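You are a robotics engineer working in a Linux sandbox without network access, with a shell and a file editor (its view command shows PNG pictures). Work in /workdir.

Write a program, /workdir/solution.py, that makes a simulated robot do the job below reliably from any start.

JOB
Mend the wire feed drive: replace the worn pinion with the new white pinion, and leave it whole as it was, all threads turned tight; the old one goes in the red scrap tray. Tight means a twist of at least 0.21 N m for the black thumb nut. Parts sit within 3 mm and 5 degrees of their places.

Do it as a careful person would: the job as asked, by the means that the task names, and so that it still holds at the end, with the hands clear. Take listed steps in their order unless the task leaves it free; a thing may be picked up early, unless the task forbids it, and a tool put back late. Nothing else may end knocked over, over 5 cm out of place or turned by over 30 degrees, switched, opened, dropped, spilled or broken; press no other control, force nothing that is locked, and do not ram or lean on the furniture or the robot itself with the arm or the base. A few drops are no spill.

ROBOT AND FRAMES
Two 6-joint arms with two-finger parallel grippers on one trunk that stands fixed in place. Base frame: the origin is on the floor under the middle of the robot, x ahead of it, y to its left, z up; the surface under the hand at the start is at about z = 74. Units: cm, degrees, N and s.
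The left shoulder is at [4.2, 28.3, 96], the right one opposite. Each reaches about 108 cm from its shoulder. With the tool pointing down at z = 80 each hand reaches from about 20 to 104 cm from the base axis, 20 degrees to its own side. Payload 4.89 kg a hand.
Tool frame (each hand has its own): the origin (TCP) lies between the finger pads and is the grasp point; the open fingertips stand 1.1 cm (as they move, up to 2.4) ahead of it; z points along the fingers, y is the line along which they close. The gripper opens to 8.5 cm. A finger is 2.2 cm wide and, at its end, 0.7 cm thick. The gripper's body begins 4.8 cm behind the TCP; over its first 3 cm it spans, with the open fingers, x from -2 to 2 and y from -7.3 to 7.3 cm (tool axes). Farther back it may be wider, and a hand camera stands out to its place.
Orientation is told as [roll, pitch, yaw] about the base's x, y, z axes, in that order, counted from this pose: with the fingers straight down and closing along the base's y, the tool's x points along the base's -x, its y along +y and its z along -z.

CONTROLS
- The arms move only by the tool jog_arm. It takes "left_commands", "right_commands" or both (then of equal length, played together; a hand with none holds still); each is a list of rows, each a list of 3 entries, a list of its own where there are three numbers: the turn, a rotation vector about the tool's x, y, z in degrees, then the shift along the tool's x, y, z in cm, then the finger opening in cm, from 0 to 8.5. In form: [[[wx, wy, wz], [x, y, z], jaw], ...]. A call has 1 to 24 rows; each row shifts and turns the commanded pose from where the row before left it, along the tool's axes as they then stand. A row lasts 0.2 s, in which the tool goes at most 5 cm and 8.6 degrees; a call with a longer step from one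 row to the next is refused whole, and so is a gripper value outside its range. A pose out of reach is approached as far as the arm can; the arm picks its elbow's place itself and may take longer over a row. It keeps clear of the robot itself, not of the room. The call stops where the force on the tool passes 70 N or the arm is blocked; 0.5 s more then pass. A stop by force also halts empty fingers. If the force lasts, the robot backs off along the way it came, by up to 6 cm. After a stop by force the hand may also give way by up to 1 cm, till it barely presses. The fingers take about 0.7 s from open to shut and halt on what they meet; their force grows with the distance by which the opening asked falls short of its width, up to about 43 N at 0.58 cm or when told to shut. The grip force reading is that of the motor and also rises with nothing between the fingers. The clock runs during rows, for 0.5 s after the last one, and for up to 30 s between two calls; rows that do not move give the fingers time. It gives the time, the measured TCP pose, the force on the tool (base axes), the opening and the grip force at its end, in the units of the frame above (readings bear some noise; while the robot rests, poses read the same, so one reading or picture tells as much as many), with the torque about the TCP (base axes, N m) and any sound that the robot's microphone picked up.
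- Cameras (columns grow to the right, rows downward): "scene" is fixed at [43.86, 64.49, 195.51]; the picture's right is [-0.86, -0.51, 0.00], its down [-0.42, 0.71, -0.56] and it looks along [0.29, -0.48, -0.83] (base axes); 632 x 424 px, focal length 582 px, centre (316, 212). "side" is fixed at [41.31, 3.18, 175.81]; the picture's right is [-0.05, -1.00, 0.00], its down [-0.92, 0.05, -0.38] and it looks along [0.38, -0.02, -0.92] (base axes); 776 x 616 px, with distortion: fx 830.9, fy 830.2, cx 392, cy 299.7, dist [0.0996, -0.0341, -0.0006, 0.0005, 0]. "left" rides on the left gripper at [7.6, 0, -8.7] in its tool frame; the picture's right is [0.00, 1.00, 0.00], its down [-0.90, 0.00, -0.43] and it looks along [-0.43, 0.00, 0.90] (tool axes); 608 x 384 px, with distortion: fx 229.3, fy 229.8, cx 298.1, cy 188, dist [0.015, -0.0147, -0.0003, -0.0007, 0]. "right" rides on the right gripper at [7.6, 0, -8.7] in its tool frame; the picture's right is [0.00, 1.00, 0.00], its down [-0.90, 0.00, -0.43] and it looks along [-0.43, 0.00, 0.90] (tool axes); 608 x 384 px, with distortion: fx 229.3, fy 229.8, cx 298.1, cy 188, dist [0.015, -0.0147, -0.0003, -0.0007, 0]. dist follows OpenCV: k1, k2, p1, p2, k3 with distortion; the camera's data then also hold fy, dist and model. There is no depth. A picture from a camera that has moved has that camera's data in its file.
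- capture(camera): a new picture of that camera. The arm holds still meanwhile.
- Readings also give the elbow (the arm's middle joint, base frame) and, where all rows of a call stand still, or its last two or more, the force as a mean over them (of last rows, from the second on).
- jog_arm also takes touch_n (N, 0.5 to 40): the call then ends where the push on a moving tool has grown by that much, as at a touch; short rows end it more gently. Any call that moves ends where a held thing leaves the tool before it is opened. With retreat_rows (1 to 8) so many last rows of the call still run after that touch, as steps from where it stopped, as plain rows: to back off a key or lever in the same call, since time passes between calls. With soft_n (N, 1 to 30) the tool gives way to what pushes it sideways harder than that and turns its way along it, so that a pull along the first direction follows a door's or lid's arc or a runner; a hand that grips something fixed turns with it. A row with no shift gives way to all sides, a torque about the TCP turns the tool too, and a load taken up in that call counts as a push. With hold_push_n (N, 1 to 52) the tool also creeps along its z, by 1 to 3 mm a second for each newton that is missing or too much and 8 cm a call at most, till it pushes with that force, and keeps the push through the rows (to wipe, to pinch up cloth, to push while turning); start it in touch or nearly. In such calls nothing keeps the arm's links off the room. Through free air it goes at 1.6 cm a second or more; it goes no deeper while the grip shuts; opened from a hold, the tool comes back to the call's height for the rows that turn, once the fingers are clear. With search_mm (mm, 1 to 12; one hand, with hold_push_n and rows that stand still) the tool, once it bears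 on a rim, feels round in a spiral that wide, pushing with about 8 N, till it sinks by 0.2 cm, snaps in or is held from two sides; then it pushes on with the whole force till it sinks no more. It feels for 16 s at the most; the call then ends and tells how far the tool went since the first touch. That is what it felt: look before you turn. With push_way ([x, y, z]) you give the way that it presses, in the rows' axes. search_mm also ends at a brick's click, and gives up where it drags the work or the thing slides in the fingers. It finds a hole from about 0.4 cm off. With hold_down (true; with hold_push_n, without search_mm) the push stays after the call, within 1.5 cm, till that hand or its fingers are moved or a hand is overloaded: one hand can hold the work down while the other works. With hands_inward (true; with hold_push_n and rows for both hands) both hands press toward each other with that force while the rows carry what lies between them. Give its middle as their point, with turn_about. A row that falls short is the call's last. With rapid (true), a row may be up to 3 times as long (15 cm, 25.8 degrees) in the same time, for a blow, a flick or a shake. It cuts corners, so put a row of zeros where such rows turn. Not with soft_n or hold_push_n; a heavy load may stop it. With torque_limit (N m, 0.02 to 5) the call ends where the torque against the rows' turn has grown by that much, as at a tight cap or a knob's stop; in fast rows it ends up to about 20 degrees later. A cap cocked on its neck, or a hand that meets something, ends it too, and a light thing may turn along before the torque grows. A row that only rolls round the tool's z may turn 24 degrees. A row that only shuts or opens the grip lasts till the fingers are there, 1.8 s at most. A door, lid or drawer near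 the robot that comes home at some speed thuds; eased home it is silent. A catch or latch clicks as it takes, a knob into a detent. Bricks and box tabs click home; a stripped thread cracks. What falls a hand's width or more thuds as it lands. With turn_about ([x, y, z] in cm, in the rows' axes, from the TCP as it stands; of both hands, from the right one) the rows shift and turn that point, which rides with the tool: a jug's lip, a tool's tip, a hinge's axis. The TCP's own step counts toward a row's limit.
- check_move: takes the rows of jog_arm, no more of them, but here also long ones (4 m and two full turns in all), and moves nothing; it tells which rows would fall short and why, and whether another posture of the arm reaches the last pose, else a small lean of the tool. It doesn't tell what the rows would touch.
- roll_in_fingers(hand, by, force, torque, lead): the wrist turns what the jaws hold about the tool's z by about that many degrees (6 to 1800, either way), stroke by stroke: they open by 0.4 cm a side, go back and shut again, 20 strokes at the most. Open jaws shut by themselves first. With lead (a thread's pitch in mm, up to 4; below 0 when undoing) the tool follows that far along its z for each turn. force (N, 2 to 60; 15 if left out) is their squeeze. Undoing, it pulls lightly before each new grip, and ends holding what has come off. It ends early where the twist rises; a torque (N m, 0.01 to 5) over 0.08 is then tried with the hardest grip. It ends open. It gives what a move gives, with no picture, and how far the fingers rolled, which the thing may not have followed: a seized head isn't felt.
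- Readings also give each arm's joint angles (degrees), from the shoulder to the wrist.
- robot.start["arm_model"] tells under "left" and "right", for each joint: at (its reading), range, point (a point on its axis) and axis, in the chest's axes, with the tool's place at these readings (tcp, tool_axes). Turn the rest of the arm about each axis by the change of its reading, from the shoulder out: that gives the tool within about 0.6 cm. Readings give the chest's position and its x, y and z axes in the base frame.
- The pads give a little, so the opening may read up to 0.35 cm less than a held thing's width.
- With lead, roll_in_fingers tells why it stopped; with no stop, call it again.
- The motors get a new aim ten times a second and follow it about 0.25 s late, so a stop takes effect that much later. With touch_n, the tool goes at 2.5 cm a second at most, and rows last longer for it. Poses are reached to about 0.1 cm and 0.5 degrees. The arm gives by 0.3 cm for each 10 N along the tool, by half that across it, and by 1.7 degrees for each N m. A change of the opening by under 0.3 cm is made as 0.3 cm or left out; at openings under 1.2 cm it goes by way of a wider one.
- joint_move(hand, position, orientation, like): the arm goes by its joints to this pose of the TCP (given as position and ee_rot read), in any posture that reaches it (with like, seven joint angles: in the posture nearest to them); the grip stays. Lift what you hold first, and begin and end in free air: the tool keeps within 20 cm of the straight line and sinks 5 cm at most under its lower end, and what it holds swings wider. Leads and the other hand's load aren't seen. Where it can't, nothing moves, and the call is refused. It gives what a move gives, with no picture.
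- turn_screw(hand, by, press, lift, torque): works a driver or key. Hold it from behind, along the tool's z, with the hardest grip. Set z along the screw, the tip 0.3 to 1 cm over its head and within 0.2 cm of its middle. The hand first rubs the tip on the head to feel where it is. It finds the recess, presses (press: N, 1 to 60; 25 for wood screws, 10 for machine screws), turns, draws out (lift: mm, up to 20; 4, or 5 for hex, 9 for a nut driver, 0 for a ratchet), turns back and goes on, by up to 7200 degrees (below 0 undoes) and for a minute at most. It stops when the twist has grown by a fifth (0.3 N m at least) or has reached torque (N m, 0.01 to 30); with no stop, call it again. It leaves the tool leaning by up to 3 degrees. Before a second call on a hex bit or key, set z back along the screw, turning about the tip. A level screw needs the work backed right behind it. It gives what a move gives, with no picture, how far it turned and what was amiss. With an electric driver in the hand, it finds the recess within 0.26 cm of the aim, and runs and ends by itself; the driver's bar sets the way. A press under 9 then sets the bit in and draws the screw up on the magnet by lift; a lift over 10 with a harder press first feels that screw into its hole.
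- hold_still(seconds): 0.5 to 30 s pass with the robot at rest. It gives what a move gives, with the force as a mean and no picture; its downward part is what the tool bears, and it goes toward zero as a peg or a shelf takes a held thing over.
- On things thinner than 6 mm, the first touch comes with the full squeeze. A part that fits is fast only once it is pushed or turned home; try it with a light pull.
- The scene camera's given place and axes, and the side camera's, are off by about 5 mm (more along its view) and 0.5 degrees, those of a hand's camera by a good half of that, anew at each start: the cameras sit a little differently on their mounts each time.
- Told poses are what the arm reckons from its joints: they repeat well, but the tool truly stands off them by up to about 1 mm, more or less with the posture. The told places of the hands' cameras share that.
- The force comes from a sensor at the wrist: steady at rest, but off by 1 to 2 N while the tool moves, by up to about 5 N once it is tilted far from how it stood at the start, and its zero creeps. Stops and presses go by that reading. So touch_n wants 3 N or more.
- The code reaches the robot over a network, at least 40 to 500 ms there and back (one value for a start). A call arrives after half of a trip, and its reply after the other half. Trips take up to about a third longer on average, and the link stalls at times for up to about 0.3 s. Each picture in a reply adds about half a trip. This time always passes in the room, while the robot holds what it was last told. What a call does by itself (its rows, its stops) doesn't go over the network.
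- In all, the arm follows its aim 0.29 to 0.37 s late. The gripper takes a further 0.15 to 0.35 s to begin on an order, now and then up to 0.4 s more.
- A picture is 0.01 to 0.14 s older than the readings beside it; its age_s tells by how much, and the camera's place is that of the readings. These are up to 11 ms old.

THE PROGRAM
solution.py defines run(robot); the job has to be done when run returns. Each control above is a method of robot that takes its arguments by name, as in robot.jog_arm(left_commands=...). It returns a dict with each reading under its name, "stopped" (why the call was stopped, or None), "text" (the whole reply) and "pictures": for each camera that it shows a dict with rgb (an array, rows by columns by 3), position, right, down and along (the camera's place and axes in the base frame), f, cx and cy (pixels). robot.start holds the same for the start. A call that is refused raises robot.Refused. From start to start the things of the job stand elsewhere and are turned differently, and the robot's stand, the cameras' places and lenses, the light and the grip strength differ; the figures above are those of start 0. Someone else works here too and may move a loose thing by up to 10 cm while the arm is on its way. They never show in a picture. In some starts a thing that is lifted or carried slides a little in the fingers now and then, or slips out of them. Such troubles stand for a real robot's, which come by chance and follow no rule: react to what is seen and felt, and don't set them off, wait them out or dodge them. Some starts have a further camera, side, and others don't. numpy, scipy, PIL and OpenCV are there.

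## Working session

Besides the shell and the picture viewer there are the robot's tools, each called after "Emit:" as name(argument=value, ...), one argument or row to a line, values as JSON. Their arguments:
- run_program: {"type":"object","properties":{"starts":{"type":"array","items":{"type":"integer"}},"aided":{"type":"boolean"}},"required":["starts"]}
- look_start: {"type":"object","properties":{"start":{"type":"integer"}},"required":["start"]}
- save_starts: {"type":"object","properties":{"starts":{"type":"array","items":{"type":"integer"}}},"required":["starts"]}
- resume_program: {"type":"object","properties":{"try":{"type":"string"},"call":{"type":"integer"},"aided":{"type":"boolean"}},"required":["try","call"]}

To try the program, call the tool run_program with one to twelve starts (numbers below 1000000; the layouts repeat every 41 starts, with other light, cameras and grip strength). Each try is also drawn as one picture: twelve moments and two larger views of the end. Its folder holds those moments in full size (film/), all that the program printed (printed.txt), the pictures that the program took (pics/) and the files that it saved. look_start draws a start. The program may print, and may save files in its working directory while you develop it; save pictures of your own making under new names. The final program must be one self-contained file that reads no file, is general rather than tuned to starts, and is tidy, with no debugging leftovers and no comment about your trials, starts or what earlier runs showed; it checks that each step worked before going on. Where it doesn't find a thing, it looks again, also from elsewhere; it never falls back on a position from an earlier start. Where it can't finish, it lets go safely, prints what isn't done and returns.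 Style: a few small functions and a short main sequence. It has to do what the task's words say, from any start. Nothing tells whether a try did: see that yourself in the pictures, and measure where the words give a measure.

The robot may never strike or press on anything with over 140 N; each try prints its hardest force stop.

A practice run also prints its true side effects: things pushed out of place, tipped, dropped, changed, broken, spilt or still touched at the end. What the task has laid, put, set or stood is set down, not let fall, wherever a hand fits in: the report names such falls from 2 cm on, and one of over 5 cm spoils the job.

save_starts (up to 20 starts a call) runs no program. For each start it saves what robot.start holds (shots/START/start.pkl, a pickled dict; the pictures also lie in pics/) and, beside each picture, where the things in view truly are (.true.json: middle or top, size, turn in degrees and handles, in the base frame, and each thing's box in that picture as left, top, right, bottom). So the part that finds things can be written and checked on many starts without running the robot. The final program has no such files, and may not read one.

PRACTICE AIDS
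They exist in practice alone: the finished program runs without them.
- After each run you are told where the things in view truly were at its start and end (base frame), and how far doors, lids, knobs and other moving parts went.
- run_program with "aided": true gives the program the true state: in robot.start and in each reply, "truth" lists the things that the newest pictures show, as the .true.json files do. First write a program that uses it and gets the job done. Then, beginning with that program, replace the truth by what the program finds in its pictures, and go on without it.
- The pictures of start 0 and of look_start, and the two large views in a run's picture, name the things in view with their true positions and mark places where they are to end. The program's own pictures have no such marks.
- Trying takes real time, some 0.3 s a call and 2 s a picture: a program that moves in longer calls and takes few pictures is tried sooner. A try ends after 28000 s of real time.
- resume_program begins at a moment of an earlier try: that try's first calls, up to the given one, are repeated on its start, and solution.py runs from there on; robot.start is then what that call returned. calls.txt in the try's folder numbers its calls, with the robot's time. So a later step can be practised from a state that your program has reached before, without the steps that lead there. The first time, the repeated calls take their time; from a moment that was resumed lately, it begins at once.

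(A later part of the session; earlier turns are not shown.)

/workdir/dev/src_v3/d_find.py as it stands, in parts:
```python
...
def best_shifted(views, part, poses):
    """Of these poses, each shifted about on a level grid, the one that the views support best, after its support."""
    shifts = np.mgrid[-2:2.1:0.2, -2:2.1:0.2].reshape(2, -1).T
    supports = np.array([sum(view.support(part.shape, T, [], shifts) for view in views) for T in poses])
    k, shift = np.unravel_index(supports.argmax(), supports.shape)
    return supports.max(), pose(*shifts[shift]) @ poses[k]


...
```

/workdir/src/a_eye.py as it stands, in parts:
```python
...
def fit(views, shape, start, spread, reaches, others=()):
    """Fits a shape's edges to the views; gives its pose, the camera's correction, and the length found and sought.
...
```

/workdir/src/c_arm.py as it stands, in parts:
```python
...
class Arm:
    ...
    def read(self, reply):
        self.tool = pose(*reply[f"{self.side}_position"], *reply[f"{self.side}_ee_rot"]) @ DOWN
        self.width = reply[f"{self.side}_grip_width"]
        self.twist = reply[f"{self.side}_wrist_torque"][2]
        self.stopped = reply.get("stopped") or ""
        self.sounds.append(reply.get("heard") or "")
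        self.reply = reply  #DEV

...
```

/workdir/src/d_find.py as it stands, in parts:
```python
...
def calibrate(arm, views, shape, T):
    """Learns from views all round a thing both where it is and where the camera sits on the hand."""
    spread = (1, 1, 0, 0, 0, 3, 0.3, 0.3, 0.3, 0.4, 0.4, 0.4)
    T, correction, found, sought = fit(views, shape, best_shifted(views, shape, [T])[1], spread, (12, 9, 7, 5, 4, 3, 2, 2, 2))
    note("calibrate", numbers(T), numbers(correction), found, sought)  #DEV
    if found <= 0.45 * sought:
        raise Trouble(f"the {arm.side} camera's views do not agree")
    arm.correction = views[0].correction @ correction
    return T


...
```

```bash
cd /workdir && cat src/e_act.py
```

```text
# ------------------------------------------------------------------ handling

YAW_LIMIT = 135
PLAY = 1.1                      # by which the fingers are wider than a part as they come
LEAD, THREAD = 0.125, 2200      # of the nuts: cm a turn, and degrees from first thread to tight
TIGHT = 0.30                    # N m
WOBBLE = [(0, 0), (0.16, 0), (-0.16, 0), (0, 0.16), (0, -0.16), (0.3, 0), (-0.3, 0)]


def room(bench, part, tool, width):
    """The gap that the open hand has at this pose, up to 1 cm."""
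    return min(gap((gripper(width + PLAY), tool), bench.bodies(but=part)), 1.0)


def times_missed(part, tool):
    return sum(norm(tool - T) < 1.5 for T in part.misses)


def proper_grasp(arm, bench, part):
    """The tool's pose for the grip with which the part is put in, if it can be had."""
    usual = yaw_of(bench.drive @ part.seat @ part.grip)
    tools = sorted((part.pose @ pose(yaw=turn) @ part.grip for turn in part.turns), key=lambda tool: abs(yaw_of(tool) - usual))
    if bench.over_seat(part) < 1.5:
        return tools[0]
    if tilt_of(part.pose) > 1 or part.pose[2, 3] > bench.table + 0.6:
        return None
    rooms = [(room(bench, part, tool, part.width), tool) for tool in tools
             if abs(yaw_of(tool)) <= YAW_LIMIT and not times_missed(part, tool)]
    return next((tool for free, tool in sorted(rooms, key=lambda pair: -pair[0]) if free > 0.05 and arm.reaches(tool)), None)


def any_grasps(part):
    """Ways to take a part however it lies: the tool's pose, and the width between the fingers."""
    up = part.pose[:3, 2]
    if abs(up[2]) < 0.95:
        yaws = np.degrees(np.arctan2(up[1], up[0])) + np.arange(0, 360, 90)
    else:
        yaws = yaw_of(part.pose) + np.arange(0, 360, 30 if len(part.turns) > 2 else 90)
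    centre = apply(part.pose, part.shape[0].centre)
    for yaw, pitch in product(yaws, (-30, -15, 0, 15, 30)):
        heading = pose(*centre, yaw=yaw)
        low, high = bounds(part.shape, inv(heading) @ part.pose)
        lean = np.sin(np.radians(pitch))
        tips = heading @ hand_pose(-1.3 * lean, (low + high)[1] / 2, max(low[2] + 0.2 + 1.1 * abs(lean), -1.0), 0, pitch)
        if (high - low)[1] < 6 and abs(yaw_of(tips)) <= YAW_LIMIT:
            yield tips @ pose(z=-FINGERTIPS), (high - low)[1]


def shut(arm, part, width, slack=0.35):
    arm.grip(0.0)
    if abs(arm.width - width) > slack:
        raise Trouble(f"the fingers missed the {part.name}")


def close_on(arm, bench, part, tool, width, slack=0.35):
    """Brings the open fingers down round the part and shuts them."""
    part.misses += (tool,)
    arm.jaw = width + PLAY
    top = bench.table + CLEAR if bench.over_drive(tool, 2) else bounds(*part.body)[1][2] + 1
    arm.travel(tool @ pose(z=-max(top + FINGERTIPS - tool[2, 3], 1)), bench.table + TRAVEL)
    arm.feel(tool, 8)
    off = (inv(tool) @ arm.tool)[:3, 3]
    if off[2] < -slack:
        raise Trouble(f"the fingers met something over the {part.name}")
    arm.hold = inv(tool @ pose(off[0], 0, off[2])) @ part.pose
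    shut(arm, part, width, slack)


def passing(arm, bench, tool):
    """The tool's pose, brought to the height at which the hand and its load pass over all that is there."""
    points = np.vstack([apply(T, edges(shape)[0]) for shape, T in ((gripper(arm.width), tool), (arm.part.shape, tool @ arm.hold))])
    needed = np.clip(tops(bench.bodies(but=arm.part), points, 1.0), bench.table + LOW, bench.table + CLEAR)
    return pose(z=(needed - points[:, 2]).max()) @ tool


def lift(arm, bench, part):
    """Takes charge of the gripped part; on the drive, draws it up by feel."""
    force = 30 if bench.over_seat(part) < 1.5 else 10
    arm.part, arm.least_width, part.settled = part, arm.width - 0.8, False
    if bench.over_drive(part.pose, 2) and arm.feel(passing(arm, bench, arm.tool), force):
        raise Trouble(f"the {arm.forget_part().name} does not come off")
    part.misses = ()


def carry(arm, bench, tool):
    """Carries the held part until the tool is over this pose, no higher than the things on the way demand."""
    line = between(arm.tool, tool, 1.2)
    heights = [passing(arm, bench, T)[2, 3] for T in line]
    safe = maximum_filter1d(heights, 3, mode="nearest")
    corners = [k for k in range(len(line)) if k in (0, len(line) - 1) or np.ptp(safe[k - 1:k + 2]) > 0.1]
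    arm.move(*[raised(line[k], safe[k]) for k in corners], raised(tool, heights[-1]))


def held_at(arm, place):
    """The held part's pose at a place, turned as the part allows so that the hand stands as usual."""
    usual = yaw_of(arm.part.seat @ arm.part.grip)
    return min((place @ pose(yaw=turn) for turn in arm.part.turns), key=lambda T: abs(yaw_of(T @ inv(arm.hold)) - usual))


def set_down(arm, bench, tool):
    """Lowers the held part until it stands, which should be with the tool at this pose, and lets go."""
    carry(arm, bench, tool)
    touched = arm.feel(pose(z=-1) @ tool, 4)
    note("set down", arm.part.name, "height", (arm.tool - tool)[2, 3].round(2))  #DEV
    if not touched or (arm.tool - tool)[2, 3] > 1.5:
        bench.places = [T for T in bench.places if apart(T, tool) > 5]
        raise Trouble(f"the {arm.part.name} did not meet the ground where it should")
    arm.forget_part()
    arm.grip(arm.width + PLAY)
    arm.move(arm.tool @ pose(z=-3))


def free_place(arm, bench, part, hold, turned, toward):
    """The tool's pose, turned like the given one, that sets the part on a bare place with room round it."""
    tool = pose(*-(turned @ hold)[:3, 3]) @ turned
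    tool = pose(z=-min(bounds(part.shape, tool @ hold)[0][2], bounds(gripper(2), tool)[0][2])) @ tool
    others = bench.bodies(but=part)
    for spacing, place in product((5, 3), sorted(bench.places, key=lambda place: apart(place, toward))):
        T = pose(*place[:3, 3]) @ tool
        if gap((part.shape, T @ hold), others) > spacing and gap((gripper(5), T), others) > 1 and arm.reaches(T):
            return T
    raise Trouble("there is no bare place on the table")


def park(arm, bench, toward):
    is_proper = tilt_of(arm.part.grip @ arm.hold) < 1
    turned = held_at(arm, bench.drive) @ inv(arm.hold) if is_proper else arm.tool
    set_down(arm, bench, free_place(arm, bench, arm.part, arm.hold, turned, toward))


def turn_up(arm, bench, part):
    """Moves a part that lies badly to a bare place, and turns it toward upright as far as one grip allows."""
    find_bare_places(arm, bench)
    leans = [(pitch, 0) for pitch in range(-30, 61, 15)] + [(0, -30), (0, 30)]
    ends, plans = [hand_pose(0, 0, 0, 90 * arm.outward, *lean) for lean in leans], []
    for tool, width in any_grasps(part):
        doubt = 200 * max(0, 0.5 - room(bench, part, tool, width)) + 40 * times_missed(part, tool)
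        costs = [tilt_of(end @ inv(tool) @ part.pose) + tilt_of(end @ DOWN) / 20 for end in ends]
        plans.append((min(costs) + doubt + tilt_of(tool @ DOWN) / 10 + width, tool, width, ends[np.argmin(costs)]))
    for cost, tool, width, end in sorted(plans, key=lambda plan: plan[0]):
        if arm.reaches(tool):
            note("turn up", part.name, round(cost), numbers(tool @ DOWN), round(width, 2), numbers(end @ DOWN))  #DEV
            place = free_place(arm, bench, part, inv(tool) @ part.pose, end, part.pose)
            close_on(arm, bench, part, tool, width, slack=0.3 * width)
            lift(arm, bench, part)
            return set_down(arm, bench, place)
    raise OutOfReach(f"the {arm.side} hand does not reach the {part.name}")


def fetch(arm, bench, part):
    """Takes a part by its proper grip and tells so; where that cannot be had, puts it more handily instead."""
    tool = proper_grasp(arm, bench, part)
    if tool is None:
        turn_up(arm, bench, part)
        return False
    close_on(arm, bench, part, tool, part.width)
    lift(arm, bench, part)
    return True


def insert(arm, bench, slack):
    """Threads the held part onto its post and lowers it to within slack of its seat."""
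    tool = held_at(arm, bench.drive @ arm.part.seat) @ inv(arm.hold)
    carry(arm, bench, tool)
    for x, y in WOBBLE:
        if x or y:
            arm.move(pose(z=0.7) @ arm.tool, raised(tool @ pose(x, y), arm.tool[2, 3] + 0.7))
        arm.feel(pose(z=-0.8) @ tool @ pose(x, y), 8)
        note("insert", arm.part.name, (x, y), "height", (arm.tool - tool)[2, 3].round(2), arm.sounds[-1])  #DEV
        if (arm.tool - tool)[2, 3] < slack:
            return
    raise Trouble(f"the {arm.part.name} does not go onto its post")


def stroke(arm, bench, nut, yaw, **options):
    """Turns the gripped nut until the hand has this yaw, following it along its thread."""
    height = (nut.pose - bench.drive @ nut.seat)[2, 3]
    degrees = yaw_of(arm.tool) - yaw
    sink = np.clip(LEAD * degrees / 360, min(height - 1, 0), max(height, 0))
    turned = arm.spin(degrees, sink, **options)
    nut.pose = pose(z=-sink * turned / degrees) @ nut.pose
    return abs(turned)


def take_new_grip(arm, nut, yaw):
    arm.grip(nut.width + PLAY)
    arm.spin(yaw_of(arm.tool) - yaw, (arm.tool - nut.pose @ nut.grip)[2, 3])
    shut(arm, nut, nut.width)


def unscrew(arm, bench, nut):
    """Turns a nut back, stroke by stroke, until a light pull lifts it."""
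    close_on(arm, bench, nut, hand_pose(*(nut.pose @ nut.grip)[:3, 3], -YAW_LIMIT), nut.width)
    nut.settled, turned = False, 0.0
    while turned < 2 * THREAD:
        turned += stroke(arm, bench, nut, YAW_LIMIT)
        if bench.over_seat(nut) > 0.6 and not arm.feel(pose(z=0.7) @ arm.tool, 6):
            note("unscrewed", turned)  #DEV
            arm.hold = inv(nut.grip)
            return lift(arm, bench, nut)
        take_new_grip(arm, nut, -YAW_LIMIT)
    raise Trouble(f"the {nut.name} does not come off its thread")


def twist_up(arm, zero):
    """Turns on in small steps for as long as the nut may be getting tight. Tells whether it did."""
    curve = []  #DEV
    for step in range(12):
        arm.play([pose(yaw=4), np.eye(4), np.eye(4)])
        curve.append(round(arm.twist - zero, 2)); note("  twist", round(yaw_of(arm.tool)), curve)  #DEV
        if arm.twist - zero > TIGHT:
            return True
        if step > 5 and arm.twist - zero < 0.08:
            break
    return False


def screw_on(arm, bench, nut):
    """Turns the nut that is gripped on its stud until it is tight."""
    turned = 0.0
    while turned < 2 * THREAD:
        arm.grip(nut.width + PLAY)
        zero = arm.twist
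        take_new_grip(arm, nut, YAW_LIMIT)
        turned += 20 + stroke(arm, bench, nut, -YAW_LIMIT, per_row=24 if bench.over_seat(nut) > 0.3 else 8, torque_limit=0.2)
        note("stroke", round(turned), arm.stopped[:40], arm.twist, arm.width, arm.tool[2, 3], bench.over_seat(nut))  #DEV
        if arm.stopped and twist_up(arm, zero):
            return
    raise Trouble(f"the {nut.name} does not get tight")


def let_go(arm, bench):
    """Frees the hand and raises it; what it holds is set down first."""
    for _ in range(3):
        try:
            if arm.part:
                park(arm, bench, arm.tool)
        except Trouble as trouble:
            print(trouble)
    if arm.part:
        arm.forget_part()
    arm.grip(max(arm.width + PLAY, arm.jaw))
    arm.play(arm.steps([raised(arm.tool, max(arm.tool[2, 3], bench.table + TRAVEL))], 2.0))


def stand_by(arm, bench):
    """Takes the hand out of the other's way."""
    aside = hand_pose(48, 54 * arm.outward, bench.table + 33)
    if apart(arm.tool, aside) > 2:
        arm.travel(aside, bench.table + TRAVEL, within=np.inf)
```

```bash
cd /workdir && cat src/z_job.py; cat dev/x_slip.py
```

```text
# ------------------------------------------------------------------- the job

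TRIES = 12
HANDOVER = pose(60, -4)     # both hands reach the table here


def take_off(arm, bench, part):
    """Takes a part off the drive. Done once it is seen clear of it."""
    if part.misses or not part.settled:
        find(arm, bench, part)
        if not bench.over_drive(part.pose):
            return True
    find_bare_places(arm, bench)
    if part.colour == "black" and bench.over_seat(part) < 1.1:
        unscrew(arm, bench, part)
    elif not fetch(arm, bench, part):
        return False
    park(arm, bench, HANDOVER if part.colour == "brown" else bench.drive @ pose(-20, 4))
    return False


def put_on(arm, bench, part):
    """Fetches a part and makes it fast. Done once it is seen in its seat."""
    find(arm, bench, part)
    if bench.over_seat(part) < 0.3 and (part.settled or part.colour not in ("black", "blue")):
        return True
    if part.colour == "black" and bench.over_seat(part) < 1.1:
        close_on(arm, bench, part, hand_pose(*(part.pose @ part.grip)[:3, 3], YAW_LIMIT), part.width)
    elif fetch(arm, bench, part):
        arm.sounds.clear()
        insert(arm, bench, {"black": 1.05, "blue": 0.7}.get(part.colour, 0.8))
        if part.colour == "blue":
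            arm.feel(pose(z=-3) @ arm.tool, 25)
            part.settled = any("snap" in sound or "click" in sound for sound in arm.sounds)
            note("cap", arm.sounds, (arm.tool @ arm.hold - bench.drive @ part.seat)[2, 3])  #DEV
        part.pose = raised(bench.drive @ part.seat, arm.forget_part().pose[2, 3])
    else:
        return False
    if part.colour == "black":
        screw_on(arm, bench, part)
        part.settled = True
    let_go(arm, bench)
    return False


def scrap(arm, bench, part):
    """Stands a part in the tray. Done once it is seen there."""
    find_tray(arm, bench)
    find(arm, bench, part)
    if part.settled and bench.over_tray(part.pose):
        return True
    if fetch(arm, bench, part):
        set_down(arm, bench, held_at(arm, bench.tray @ pose(z=TRAY_FLOOR)) @ inv(arm.hold))
        part.settled = True
    return False


def hand_over(arm, bench, part):
    """Brings a part to where both hands reach it."""
    find_bare_places(arm, bench)
    find(arm, bench, part)
    if fetch(arm, bench, part):
        park(arm, bench, HANDOVER)


def attempt(bench, step, arm, *parts):
    """Tries a step once and tells whether its aim is reached."""
    note("==", step.__name__, [t.name for t in parts])  #DEV
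    try:
        stand_by(arm.other, bench)
        return step(arm, bench, *parts)
    except Trouble as trouble:
        print(trouble)
        note("TROUBLE", trouble, numbers(inv(bench.drive) @ arm.tool @ DOWN) if bench.drive is not None else "")  #DEV
        let_go(arm, bench)
        if isinstance(trouble, OutOfReach) and step is not hand_over:
            attempt(bench, hand_over, arm.other, *parts)
        return False


def run(robot):
    left, right = Arm(robot, "left"), Arm(robot, "right")
    left.other, right.other = right, left
    old, new = make_parts()
    *kept, worn = old
    bench = Bench([*old, new])
    watch(robot, bench)  #DEV
    steps = [(find_drive, left), (find_tray, right), *[(take_off, left, part) for part in old],
             *[(put_on, left, part) for part in [new, *reversed(kept)]], (scrap, right, worn)]
    try:
        while steps and any(attempt(bench, *steps[0]) for _ in range(TRIES)):
            steps.pop(0)
        stand_by(left, bench)
        stand_by(right, bench)
    except Trouble as trouble:
        print(trouble)
    for step, _, *parts in steps:
        print("not done:", step.__name__.replace("_", " "), *[part.name for part in parts])
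    note("END", len(steps))  #DEV


import random
_play = Arm.play; _P = 0.3; _SEEDED = []
def _slipping(self, steps, **options):
    if not _SEEDED:
        _SEEDED.append(1); random.seed(int(self.robot.start["pictures"]["left"]["rgb"].sum() % 100003) + SALT)
    if self.part and not options and len(steps) > 8 and random.random() < _P:
        k = random.randrange(1, min(len(steps) - 2, 20))
        rows = self.commands(steps[:k + 3])
        for row in list(rows.values())[0][k:]: row[2] = self.width + 1.0
        self.read(self.robot.jog_arm(**rows)); self.jaw = 0.0
        note("INJECT", self.part.name, numbers(inv(_CAP["bench"].drive) @ self.tool @ self.hold)[:3])
        self.stopped = "left the tool"
        raise Trouble(f"the {self.forget_part().name} slipped from the fingers")
    return _play(self, steps, **options)
Arm.play = _slipping
SALT = 0
```

```bash
cd /workdir && cp -r src dev/src_v4 && python - <<'E'
import re
p='src/d_find.py'; s=open(p).read()
s=s.replace('''    T, correction, found, sought = fit(views, shape, best_shifted(views, shape, [T])[1], spread, (12, 9, 7, 5, 4, 3, 2, 2, 2))
''','''    start = np.mean([best_shifted([view], shape, [T])[1] for view in views], axis=0)
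    T, correction, found, sought = fit(views, shape, start, spread, (16, 16, 12, 12, 9, 9, 7, 5, 4, 3, 2, 2, 2))
''')
open(p,'w').write(s)
E
cat dev/t17.py; cat dev/ev.py; cat dev/lib.py; ls runs | tail -30
```

```text
from lib import *
import lib
from multiprocessing import Pool
runs=sorted(r for r in os.listdir('/workdir/runs') if r[:3] in('016','017') and r!='017_start110')
class A: side='r'
def one(run):
    lib.VERBOSE[0]=False
    vs=[lv(run,n) for n in (7,8,9,10)]
    C=[t for t in pickle.load(open(f'/workdir/runs/{run}/v008.pkl','rb'))['truth'] if 'tray' in t['name']][0]['centre']
    out=[]
    for dx,dy,da in ((0,0,0),(-.8,-.4,0),(1,.5,2),(-.5,1.2,-2)):
        a=A(); T=calibrate(a,vs,TRAY,pose(C[0]+dx,C[1]+dy,74,yaw=da)); out.append('e%.2f z%.2f'%(norm(T[:2,3]-C[:2]),a.correction[2,3]))
    return run+' '+' | '.join(out)
with Pool(2) as P:
    for l in P.map(one,runs): print(l)
import sys,re
# compact event log: found lines with the nearest truth
run=sys.argv[1]; t0=float(sys.argv[2]) if len(sys.argv)>2 else 0; t1=float(sys.argv[3]) if len(sys.argv)>3 else 1e9
import numpy as np
truth=[]; view=0; last=''; best=''; out=[]
for l in open(f'/workdir/runs/{run}/log.txt'):
    m=re.match(r' *([\d.]+) (.*)',l)
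    if not m: print(l.rstrip()); continue
    t,r=float(m[1]),m[2]
    if r.startswith('      .'): continue
    if r.startswith('view'): view=int(r.split()[1]); truth=[]; best=''; continue
    if 'guess truth' in r:
        c=np.array(re.search(r'\[(.*)\]',r)[1].split(),float); truth.append((c,r.split('tilt')[1].strip())); continue
    if 'guess' in r:
        if not best: best=re.search(r'score.*?tilt',r)[0][:-4].replace('score ','s').replace('found ','f').replace('colour ','c').replace('n ','n')
        continue
    if not t0<=t<=t1: continue
    if r.startswith('found'):
        c=np.array(re.search(r'\[(.*)\]',r)[1].split(),float)
        s=f"v{view} found {r[6:r.index('[')].strip()} ({c[0]:.1f},{c[1]:.1f},{c[2]:.1f}) tilt {r.split('tilt')[1].strip()} {best}"
        if truth:
            k=min(truth,key=lambda q:np.hypot(*(q[0][:2]-c[:2]))); s+=f" | true ({k[0][0]:.1f},{k[0][1]:.1f},{k[0][2]:.1f}) {k[1]}"
        r=s
    r=re.sub(r' +',' ',r)
    if r.startswith('=='):
        if r==last: continue
        last=r
    if r.startswith('TROUBLE'): r=f'v{view} '+r
    if r.startswith('set down') and abs(float(r.split()[-1]))<0.15: continue
    if r.startswith(('stroke','  twist',' twist','check')): continue
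    if out and out[-1][1][5:40]==r[5:40] and 'TROUBLE' in r: continue
    out.append((t,r))
for t,r in out: print(int(t),r[:150])
import sys,glob,pickle,os,json
os.environ['OMP_NUM_THREADS']='1'; os.environ['OPENBLAS_NUM_THREADS']='1'
sys.path.insert(0,'/workdir/dev')
for _f in sorted(glob.glob('/workdir/src/[0a-y]_*.py')): exec(compile(open(_f).read(),_f,'exec'))
np.set_printoptions(precision=3,suppress=True,linewidth=200)
def load(f, corr=np.eye(4)):
    p=pickle.load(open(f,'rb')); T=np.eye(4); T[:3,:3]=p['R']; T[:3,3]=p['p']
    v=View(p,T,p['width'],corr); v.truth=p.get('truth'); v.name=f; return v
def overlay(v, bodies, crop=None, sc=4, others=(), gain=1, text=''):
    im=np.clip(v.rgb*gain,0,255).astype(np.uint8)
    x0,y0,x1,y1=crop or (0,0,im.shape[1],im.shape[0])
    im=cv2.resize(im[y0:y1,x0:x1],None,fx=sc,fy=sc,interpolation=cv2.INTER_CUBIC)
    for k,(shape,T) in enumerate(bodies):
        pts=v.outline(shape,T,[b for j,b in enumerate(bodies) if j!=k]+list(others))[0]
        for u in v.project(apply(T,pts)): cv2.circle(im,(int(round((u[0]-x0+.5)*sc-.5)),int(round((u[1]-y0+.5)*sc-.5))),1,(255,0,255),-1)
    cv2.putText(im,text,(3,14),0,.45,(255,255,0))
    return im
def around(v,T,r=40):
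    c=np.clip(v.project(apply(T,[[0,0,1]]))[0].astype(int),r,v.size-r); return (c[0]-r,c[1]-r,c[0]+r,c[1]+r)
def tile(ims, cols, out):
    h=max(i.shape[0] for i in ims); w=max(i.shape[1] for i in ims)
    M=np.zeros((-(-len(ims)//cols)*h,cols*w,3),np.uint8)
    for k,i in enumerate(ims): M[(k//cols)*h:(k//cols)*h+i.shape[0],(k%cols)*w:(k%cols)*w+i.shape[1]]=i
    cv2.imwrite(out,M[...,::-1])
def labels(v):
    im=np.full(v.rgb.shape,(255,0,255),np.uint8)
    for k,c in dict(mat=(0,110,0),steel=(128,128,128),black=(0,0,0),white=(255,255,255),red=(255,0,0),brass=(255,220,0),brown=(150,70,0),blue=(0,0,255)).items(): im[v.colours[k]]=c
    return im
VERBOSE=[True]
def note(*a):
    if VERBOSE[0]: print(*a)
def lv(run,n):
    p=pickle.load(open(f'/workdir/runs/{run}/v{n:03d}.pkl','rb')); p['rgb']=cv2.imdecode(p['jpg'],1)
    v=View(p,p['tool'],p['width'],p['correction']); v.tool=p['tool']; v.name=f'{run}/{n}'; return v

def show_ranks(ranks, bench, part):
    if not VERBOSE[0]: return
    ranks.sort(key=lambda r: -r[0]); seen = []
    for score, f, n, c, T, *_ in ranks:
        key = (round(tilt_of(T) / 20), *np.round(T[:2, 3] / 4))
        if key not in seen and len(seen) < 4:
            seen.append(key); print("  guess", part.name, "score %.0f found %.2f n %d colour %.2f tilt %.0f" % (score, f, n, c, tilt_of(T)), numbers(inv(bench.drive) @ T).round(2), "of", len(ranks))
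def bench_at(run,n):
    p=pickle.load(open(f'/workdir/runs/{run}/v{n:03d}.pkl','rb'))
    old,new=make_parts(); b=Bench([*old,new]); b.drive=p['drive']; b.tray=p['tray']
    for q in b.parts: q.pose=p['poses'][q.name]
    b.truth=p['truth']; b.named={q.name:q for q in b.parts}
    return b
RANKS=[]
014_start3
014_start9
015_start17
015_start28
015_start3
015_start9
016_start105
016_start111
016_start93
016_start97
017_start106
017_start107
017_start110
017_start114
017_start118
017_start93
017_start95
017_start97
018_start17
018_start42
018_start43
018_start44
019_start200
019_start201
019_start202
019_start203
019_start205
019_start206
019_start207
019_start208
```

```bash
cd /workdir && cat dev/hooks.py dev/tail.py; ls dev
```

```text
import pickle, time, warnings
warnings.simplefilter("ignore")
np.set_printoptions(precision=2, suppress=True, linewidth=200)
_LOG = open("log.txt", "w"); _T = [0.0]; _N = [0]
def note(*a):
    print("%6.1f" % _T[0], *a, file=_LOG, flush=True)
def trace(arm, options):
    r = arm.reply; _T[0] = r["time"]
    note("      .", arm.side[0], numbers(arm.tool @ DOWN), "w", arm.width, "F", r[arm.side + "_force"], "T", arm.twist, options or "", arm.stopped[:60], arm.sounds[-1])
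_CAP = {}; RANKS = []
def keep_view(arm, picture):
    _N[0] += 1; p = {k: v for k, v in picture.items() if k != "rgb"}
    p.update(tool=arm.tool, width=arm.width, correction=arm.correction, jpg=cv2.imencode(".png", picture["rgb"])[1], truth=_CAP.get("truth"))
    b = _CAP.get("bench")
    if b: p.update(drive=b.drive, tray=b.tray, poses={q.name: q.pose for q in b.parts})
    pickle.dump(p, open("v%03d.pkl" % _N[0], "wb")); note("view", _N[0])
def show_ranks(ranks, bench, part):
    ranks.sort(key=lambda r: -r[0]); seen = []
    for score, f, n, c, T, *_ in ranks:
        key = (round(tilt_of(T) / 20), *np.round(T[:2, 3] / 4))
        if key not in seen and len(seen) < 3:
            seen.append(key); note("  guess", part.name, "score %.0f found %.2f n %d colour %.2f tilt %.0f" % (score, f, n, c, tilt_of(T)), numbers(inv(bench.drive) @ T), "of", len(ranks))
    for t in _CAP.get("truth") or []:
        if t["name"].endswith(part.name.split()[-1]) and "tilt" in t:
            note("  guess truth", t["name"], apply(inv(bench.drive), t["centre"]), "yaw", t["yaw"], "tilt", t["tilt"])
def watch(robot, bench):
    _CAP["bench"] = bench; capture = robot.capture
    def wrapped(**k):
        r = capture(**k); _CAP["truth"] = r.get("truth"); 
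        if isinstance(_CAP["truth"], dict): _CAP["truth"] = _CAP["truth"].get("things")
        return r
    robot.capture = wrapped




_run = run
def run(robot):
    import traceback, builtins, sys
    global print
    seen = []
    def print(*a, **k):
        if "file" in k or (a not in seen and len(seen) < 6 and not globals().get("QUIET")): builtins.print(*a, **k)
        if "file" not in k: seen.append(a)
    try: _run(robot)
    except Exception as e:
        note(traceback.format_exc()); builtins.print("CRASH", repr(e)[:150])
base.py
bench1.py
calib.pkl
cases.pkl
cases.py
draw.py
e1.py
e2.py
e3.py
e4.py
e5.py
e6.py
e7.py
e8.py
ev.py
eye.py
fit1.py
fit2.py
hooks.py
last.pkl
last_before.pkl
lg.sh
lib.py
mont.py
neg.pkl
neg.py
pairs.pkl
pr_of.py
see.py
show.py
show2.py
src_v1
src_v2
src_v3
src_v4
t1.py
t10.py
t11.py
t12.py
t13.py
t14.py
t15.py
t16.py
t17.py
t18.py
t2.py
t3.py
t4.py
t5.py
t6.py
t7.py
t8.py
t9.py
tail.py
tune.py
wide.pkl
x_flip.py
x_slip.py
x_upright.py
```

```bash
cd /workdir/dev && time python t17.py; cd /workdir; python dev/ev.py 019_start206 | tail -120
```

```text
016_start105 e0.06 z-0.33 | e0.06 z-0.33 | e0.06 z-0.33 | e0.06 z-0.33
016_start111 e0.04 z0.30 | e0.04 z0.30 | e0.04 z0.30 | e0.04 z0.30
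016_start93 e0.09 z-0.08 | e0.10 z-0.09 | e0.09 z-0.08 | e0.09 z-0.08
016_start97 e0.12 z-0.32 | e0.12 z-0.32 | e0.12 z-0.32 | e0.12 z-0.33
017_start106 e0.10 z-0.32 | e0.10 z-0.32 | e0.10 z-0.32 | e0.10 z-0.32
017_start107 e0.10 z-0.16 | e0.10 z-0.16 | e0.10 z-0.16 | e0.11 z-0.17
017_start114 e0.09 z0.24 | e0.09 z0.24 | e0.09 z0.25 | e0.09 z0.24
017_start118 e0.09 z-0.13 | e0.09 z-0.13 | e0.09 z-0.14 | e0.09 z-0.13
017_start93 e0.09 z-0.08 | e0.09 z-0.08 | e0.08 z-0.06 | e0.10 z-0.09
017_start95 e0.04 z-0.25 | e0.04 z-0.25 | e0.04 z-0.25 | e0.04 z-0.25
017_start97 e0.12 z-0.34 | e0.12 z-0.34 | e0.12 z-0.34 | e0.12 z-0.35
0 == find_drive []
4 drive_in [(267, array([71.49, -4.81, 74.62, 0. , 0. , -0.34]))]
23 calibrate [72. -4.92 74. 0. 0. 0.22] [-0.14 -0.06 0.23 0.02 0.4 -0.17] 1803.3580435626127 2359.236677055792
32 calibrate [72. -4.92 73.94 0. 0. 0.22] [-0.14 -0.09 0.28 0.02 0.4 -0.17] 1803.4044495590913 2359.187652883432
34 == find_tray []
42 tray [ 74.51 -37.27 73.94 0. 0. 0.33]
60 calibrate [ 74.95 -36.98 73.94 0. 0. -0.02] [0.1 0.23 0.19 0.25 0.05 0.14] 640.1882692435235 858.8699676161725
60 == take_off ['right thumb nut']
170 unscrewed 2427.4010472023365
172 INJECT right thumb nut [-15.59 2.37 4.58]
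172 v11 TROUBLE the right thumb nut slipped from the fingers [-15.58 2.38 7.2 -0.1 0.3 29.78]
187 v13 found right thumb nut (-12.4,1.3,0.0) tilt 0 s109 f0.89 n49 c0.92 | true (-12.4,1.2,0.9) 0
187 == take_off ['left thumb nut']
295 unscrewed 2428.601745335986
319 v16 found left thumb nut (-19.9,4.0,0.0) tilt 0 s98 f0.83 n40 c0.92 | true (-19.9,3.9,0.9) 0
319 == take_off ['bearing bar']
347 set down bearing bar height 0.23
359 v19 found bearing bar (-28.1,3.9,0.0) tilt 0 s353 f0.92 n181 c0.94 | true (-28.0,3.8,0.6) 0
359 == take_off ['right feed roller']
406 v22 found right feed roller (-13.9,10.0,0.0) tilt 0 s218 f0.75 n117 c0.78 | true (-13.9,9.9,1.3) 0
406 == take_off ['left feed roller']
450 v25 found left feed roller (-20.0,-6.1,0.0) tilt 0 s208 f0.74 n111 c0.78 | true (-19.9,-6.2,1.3) 0
450 == take_off ['wire guide']
491 v28 found wire guide (-20.0,16.0,0.0) tilt 0 s158 f0.83 n78 c0.88 | true (-20.6,15.9,1.2) 0
491 == take_off ['cap']
533 v31 found cap (-28.1,-8.0,0.0) tilt 0 s42 f0.66 n15 c0.98 | true (-28.0,-8.1,0.7) 0
533 == take_off ['worn pinion']
562 set down worn pinion height -0.15
574 v34 found worn pinion (-14.0,-14.1,0.0) tilt 0 s67 f0.64 n25 c0.86 | true (-14.1,-14.2,1.0) 0
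574 == put_on ['white pinion']
588 v38 found white pinion (5.1,17.6,0.0) tilt 0 s80 f0.84 n31 c0.97 | true (5.2,17.5,1.0) 0
602 INJECT white pinion [ 3.87 13.45 8.7 ]
602 v38 TROUBLE the white pinion slipped from the fingers [ 3.89 13.41 12.05 0.1 0.2 112.18]
615 v40 found white pinion (3.8,14.8,0.0) tilt 0 s74 f0.78 n28 c0.96 | true (3.9,14.7,1.0) 0
642 insert white pinion (0, 0) height 0.03 
652 v42 found white pinion (-0.0,0.0,7.1) tilt 0 s42 f0.66 n0 c0.94 | true (-0.0,-0.1,8.1) 0
652 == put_on ['cap']
669 v44 found cap (-28.1,-8.0,-0.0) tilt 0 s44 f0.67 n17 c0.98 | true (-28.0,-8.1,0.7) 0
689 insert cap (0, 0) height 0.03 snap
691 cap ['', 'snap', ''] 0.00922381145524298
701 v46 found cap (-0.0,-0.0,9.0) tilt 0 s40 f0.74 n0 c0.98 | true (-0.0,-0.1,9.7) 0
701 == put_on ['wire guide']
709 v48 found wire guide (-20.1,16.0,0.0) tilt 0 s161 f0.84 n79 c0.88 | true (-20.6,15.9,1.2) 0
730 insert wire guide (0, 0) height 1.28 
735 insert wire guide (0.16, 0) height -0.01 
743 v50 found wire guide (3.4,0.0,8.1) tilt 0 s126 f0.82 n22 c0.86 | true (2.8,-0.1,9.2) 0
743 == put_on ['left feed roller']
751 v52 found left feed roller (-20.0,-6.1,0.0) tilt 0 s228 f0.78 n118 c0.78 | true (-19.9,-6.2,1.3) 0
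767 v52 TROUBLE the left feed roller slipped from the fingers [-13.06 -2.84 8.32 0.3 0.2 89.68]
777 v54 found left feed roller (-13.5,-4.8,2.4) tilt 180 s102 f0.78 n50 c0.84 | true (-13.4,-4.8,1.3) 180
784 turn up left feed roller 100 [ 58.08 -10.04 76.75 0. -30. 30. ] 3.92 [ 0. 0. 0. -0. 60. 90.]
795 INJECT left feed roller [-14.93 -4.92 7.27]
795 v55 TROUBLE the left feed roller slipped from the fingers [-15.22 -5.19 7.83 0.2 -10.9 42.18]
818 v60 found left feed roller (-23.9,-11.9,2.4) tilt 180 s154 f0.75 n77 c0.84 | true (-23.9,-12.0,1.3) 180
826 turn up left feed roller 100 [ 47.69 -17.15 76.76 0. -30. 30. ] 3.92 [ 0. 0. 0. -0. 60. 90.]
859 v63 found left feed roller (-22.0,-6.1,2.0) tilt 90 s104 f0.65 n51 c0.67 | true (-22.0,-7.4,2.0) 90
868 turn up left feed roller 10 [ 49.98 -12.34 76.96 0. -30. 89.87] 3.92 [ 0. 0. 0. -0. 60. 90.]
881 INJECT left feed roller [-26.03 -11.95 5.54]
881 v64 TROUBLE the left feed roller slipped from the fingers [-26.02 -10.93 6.68 0. 60. 89.68]
897 v66 found left feed roller (-25.6,-10.0,2.0) tilt 90 s130 f0.72 n62 c0.69 | true (-25.6,-11.3,2.0) 90
904 turn up left feed roller 10 [ 46.36 -16.23 76.98 0. -30. 86.39] 3.92 [ 0. 0. 0. -0. 60. 90.]
916 INJECT left feed roller [-25.05 -9.48 6.35]
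916 v67 TROUBLE the left feed roller slipped from the fingers [-25.1 -10.43 7.68 0.2 -15.1 86.88]
930 v69 found left feed roller (-24.5,-9.9,2.0) tilt 90 s109 f0.67 n53 c0.65 | true (-24.4,-11.2,2.0) 90
938 turn up left feed roller 10 [ 47.54 -16.17 76.97 0. -30. 88.05] 3.92 [ 0. 0. 0. -0. 60. 90.]
972 v72 found left feed roller (-24.0,-18.0,0.0) tilt 0 s216 f0.76 n113 c0.78 | true (-24.0,-18.1,1.3) 0
987 INJECT left feed roller [-11.26 -6.76 4.55]
987 v72 TROUBLE the left feed roller slipped from the fingers [-11.27 -6.73 8.42 -0.1 0. 89.78]
1011 v76 found left feed roller (-15.4,-10.5,0.0) tilt 0 s221 f0.78 n116 c0.77 | true (-15.4,-10.5,1.3) 0
1026 INJECT left feed roller [-0.11 3.34 13.79]
1026 v76 TROUBLE the left feed roller slipped from the fingers [-0.12 3.36 17.64 -0.1 0.3 90.28]
1064 unreachable [ 71.98 -25. 83.94 0. 0. 0.22] left hand would fall short: row 1 (row 1: joint 3 at its end (1 is at the shoulder); short by 2.4 cm and 0.
1079 unreachable [ 77.98 -25. 83.94 0. 0. 0.22] left hand would fall short: row 2 (row 2: joint 3 at its end (1 is at the shoulder); short by 10.2 cm and 0
1239 v110 TROUBLE the left hand did not find the left feed roller [ 5.92 -8.04 17.42 -0.2 -0.4 -0.32]
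1254 == hand_over ['left feed roller']
1483 v147 TROUBLE the right hand did not find the left feed roller [ 2.98 -15.12 17.47 -0.2 0.3 -0.02]
1495 == put_on ['left feed roller']
1528 unreachable [ 66.02 -35.02 83.94 0. 0. 0.22] left hand would fall short: row 1 (row 1: joint 3 at its end (1 is at the shoulder); short by 6.0 cm and 
1541 unreachable [ 71.98 -25.02 83.94 0. 0. 0.22] left hand would fall short: row 2 (row 2: joint 3 at its end (1 is at the shoulder); short by 3.6 cm and 
1554 unreachable [ 62.98 -31.02 83.94 0. 0. 0.22] left hand would fall short: row 2 (row 2: joint 3 at its end (1 is at the shoulder); short by 0.9 cm and 
1723 v187 TROUBLE the left hand did not find the left feed roller [ 1.96 -5.73 17.51 -0. -0.1 -0.02]
1734 == hand_over ['left feed roller']
1928 v220 TROUBLE the right hand did not find the left feed roller [ 5.96 -15.15 17.51 0.1 -0.1 -0.02]
1940 == put_on ['left feed roller']
1973 unreachable [ 71.98 -25.01 83.94 0. 0. 0.22] left hand would fall short: row 1 (row 1: joint 3 at its end (1 is at the shoulder); short by 2.2 cm and 
1996 unreachable [ 66.02 -35.01 83.94 0. 0. 0.22] left hand would fall short: row 2 (row 2: joint 3 at its end (1 is at the shoulder); short by 6.6 cm and 
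2138 v254 TROUBLE the left hand did not find the left feed roller [ 2.84 -11.52 17.45 0. -0.1 0.08]
2150 == hand_over ['left feed roller']
2230 v269 found left feed roller (-2.9,-31.2,3.3) tilt 129 s30 f0.52 n20 c0.53 | true (-13.9,1.3,2.0) 106
2240 turn up left feed roller 100 [ 68.49 -35.62 77.83 -0. -30. -88.92] 3.85 [ 0. 0. 0. 0. 60. -90.]
2252 v270 TROUBLE the fingers missed the left feed roller [ -3.7 -30.62 3.97 -0.1 -30. -89.42]
2257 == put_on ['left feed roller']
2261 unreachable [ 69.18 -31.15 83.94 0. 0. 0.22] left hand would fall short: row 4 (row 4: joint 3 at its end (1 is at the shoulder); short by 5.6 cm and 
2280 unreachable [ 68.98 -37. 83.94 0. 0. 0.22] left hand would fall short: row 2 (row 2: joint 3 at its end (1 is at the shoulder); short by 12.1 cm and 0
2286 unreachable [ 69.02 -35. 83.94 0. 0. 0.22] left hand would fall short: row 1 (row 1: joint 3 at its end (1 is at the shoulder); short by 14.3 cm and 0
2296 unreachable [ 74.98 -25. 83.94 0. 0. 0.22] left hand would fall short: row 1 (row 1: joint 3 at its end (1 is at the shoulder); short by 11.9 cm and 1
2328 unreachable [ 77.98 -34. 83.94 0. 0. 0.22] left hand would fall short: row 1 (row 1: joint 3 at its end (1 is at the shoulder); short by 24.4 cm and 0
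2528 v316 TROUBLE the left hand did not find the left feed roller [ 3.01 2.86 17.49 -0.1 -0.4 -0.02]
2542 == hand_over ['left feed roller']
2572 v322 found left feed roller (-3.1,-31.1,2.3) tilt 122 s18 f0.53 n8 c0.46 | true (-13.9,1.3,2.0) 106
2582 turn up left feed roller 106 [ 68.45 -35.99 77.21 0. 0. 0.59] 3.92 [ 0. 0. 0. 0. 60. -90.]
2591 v323 TROUBLE the fingers met something over the left feed roller [ -3.64 -30.98 5.12 -0. 0.1 0.38]
2598 END 6
real	0m11.375s
user	0m20.132s
sys	0m0.255s
```

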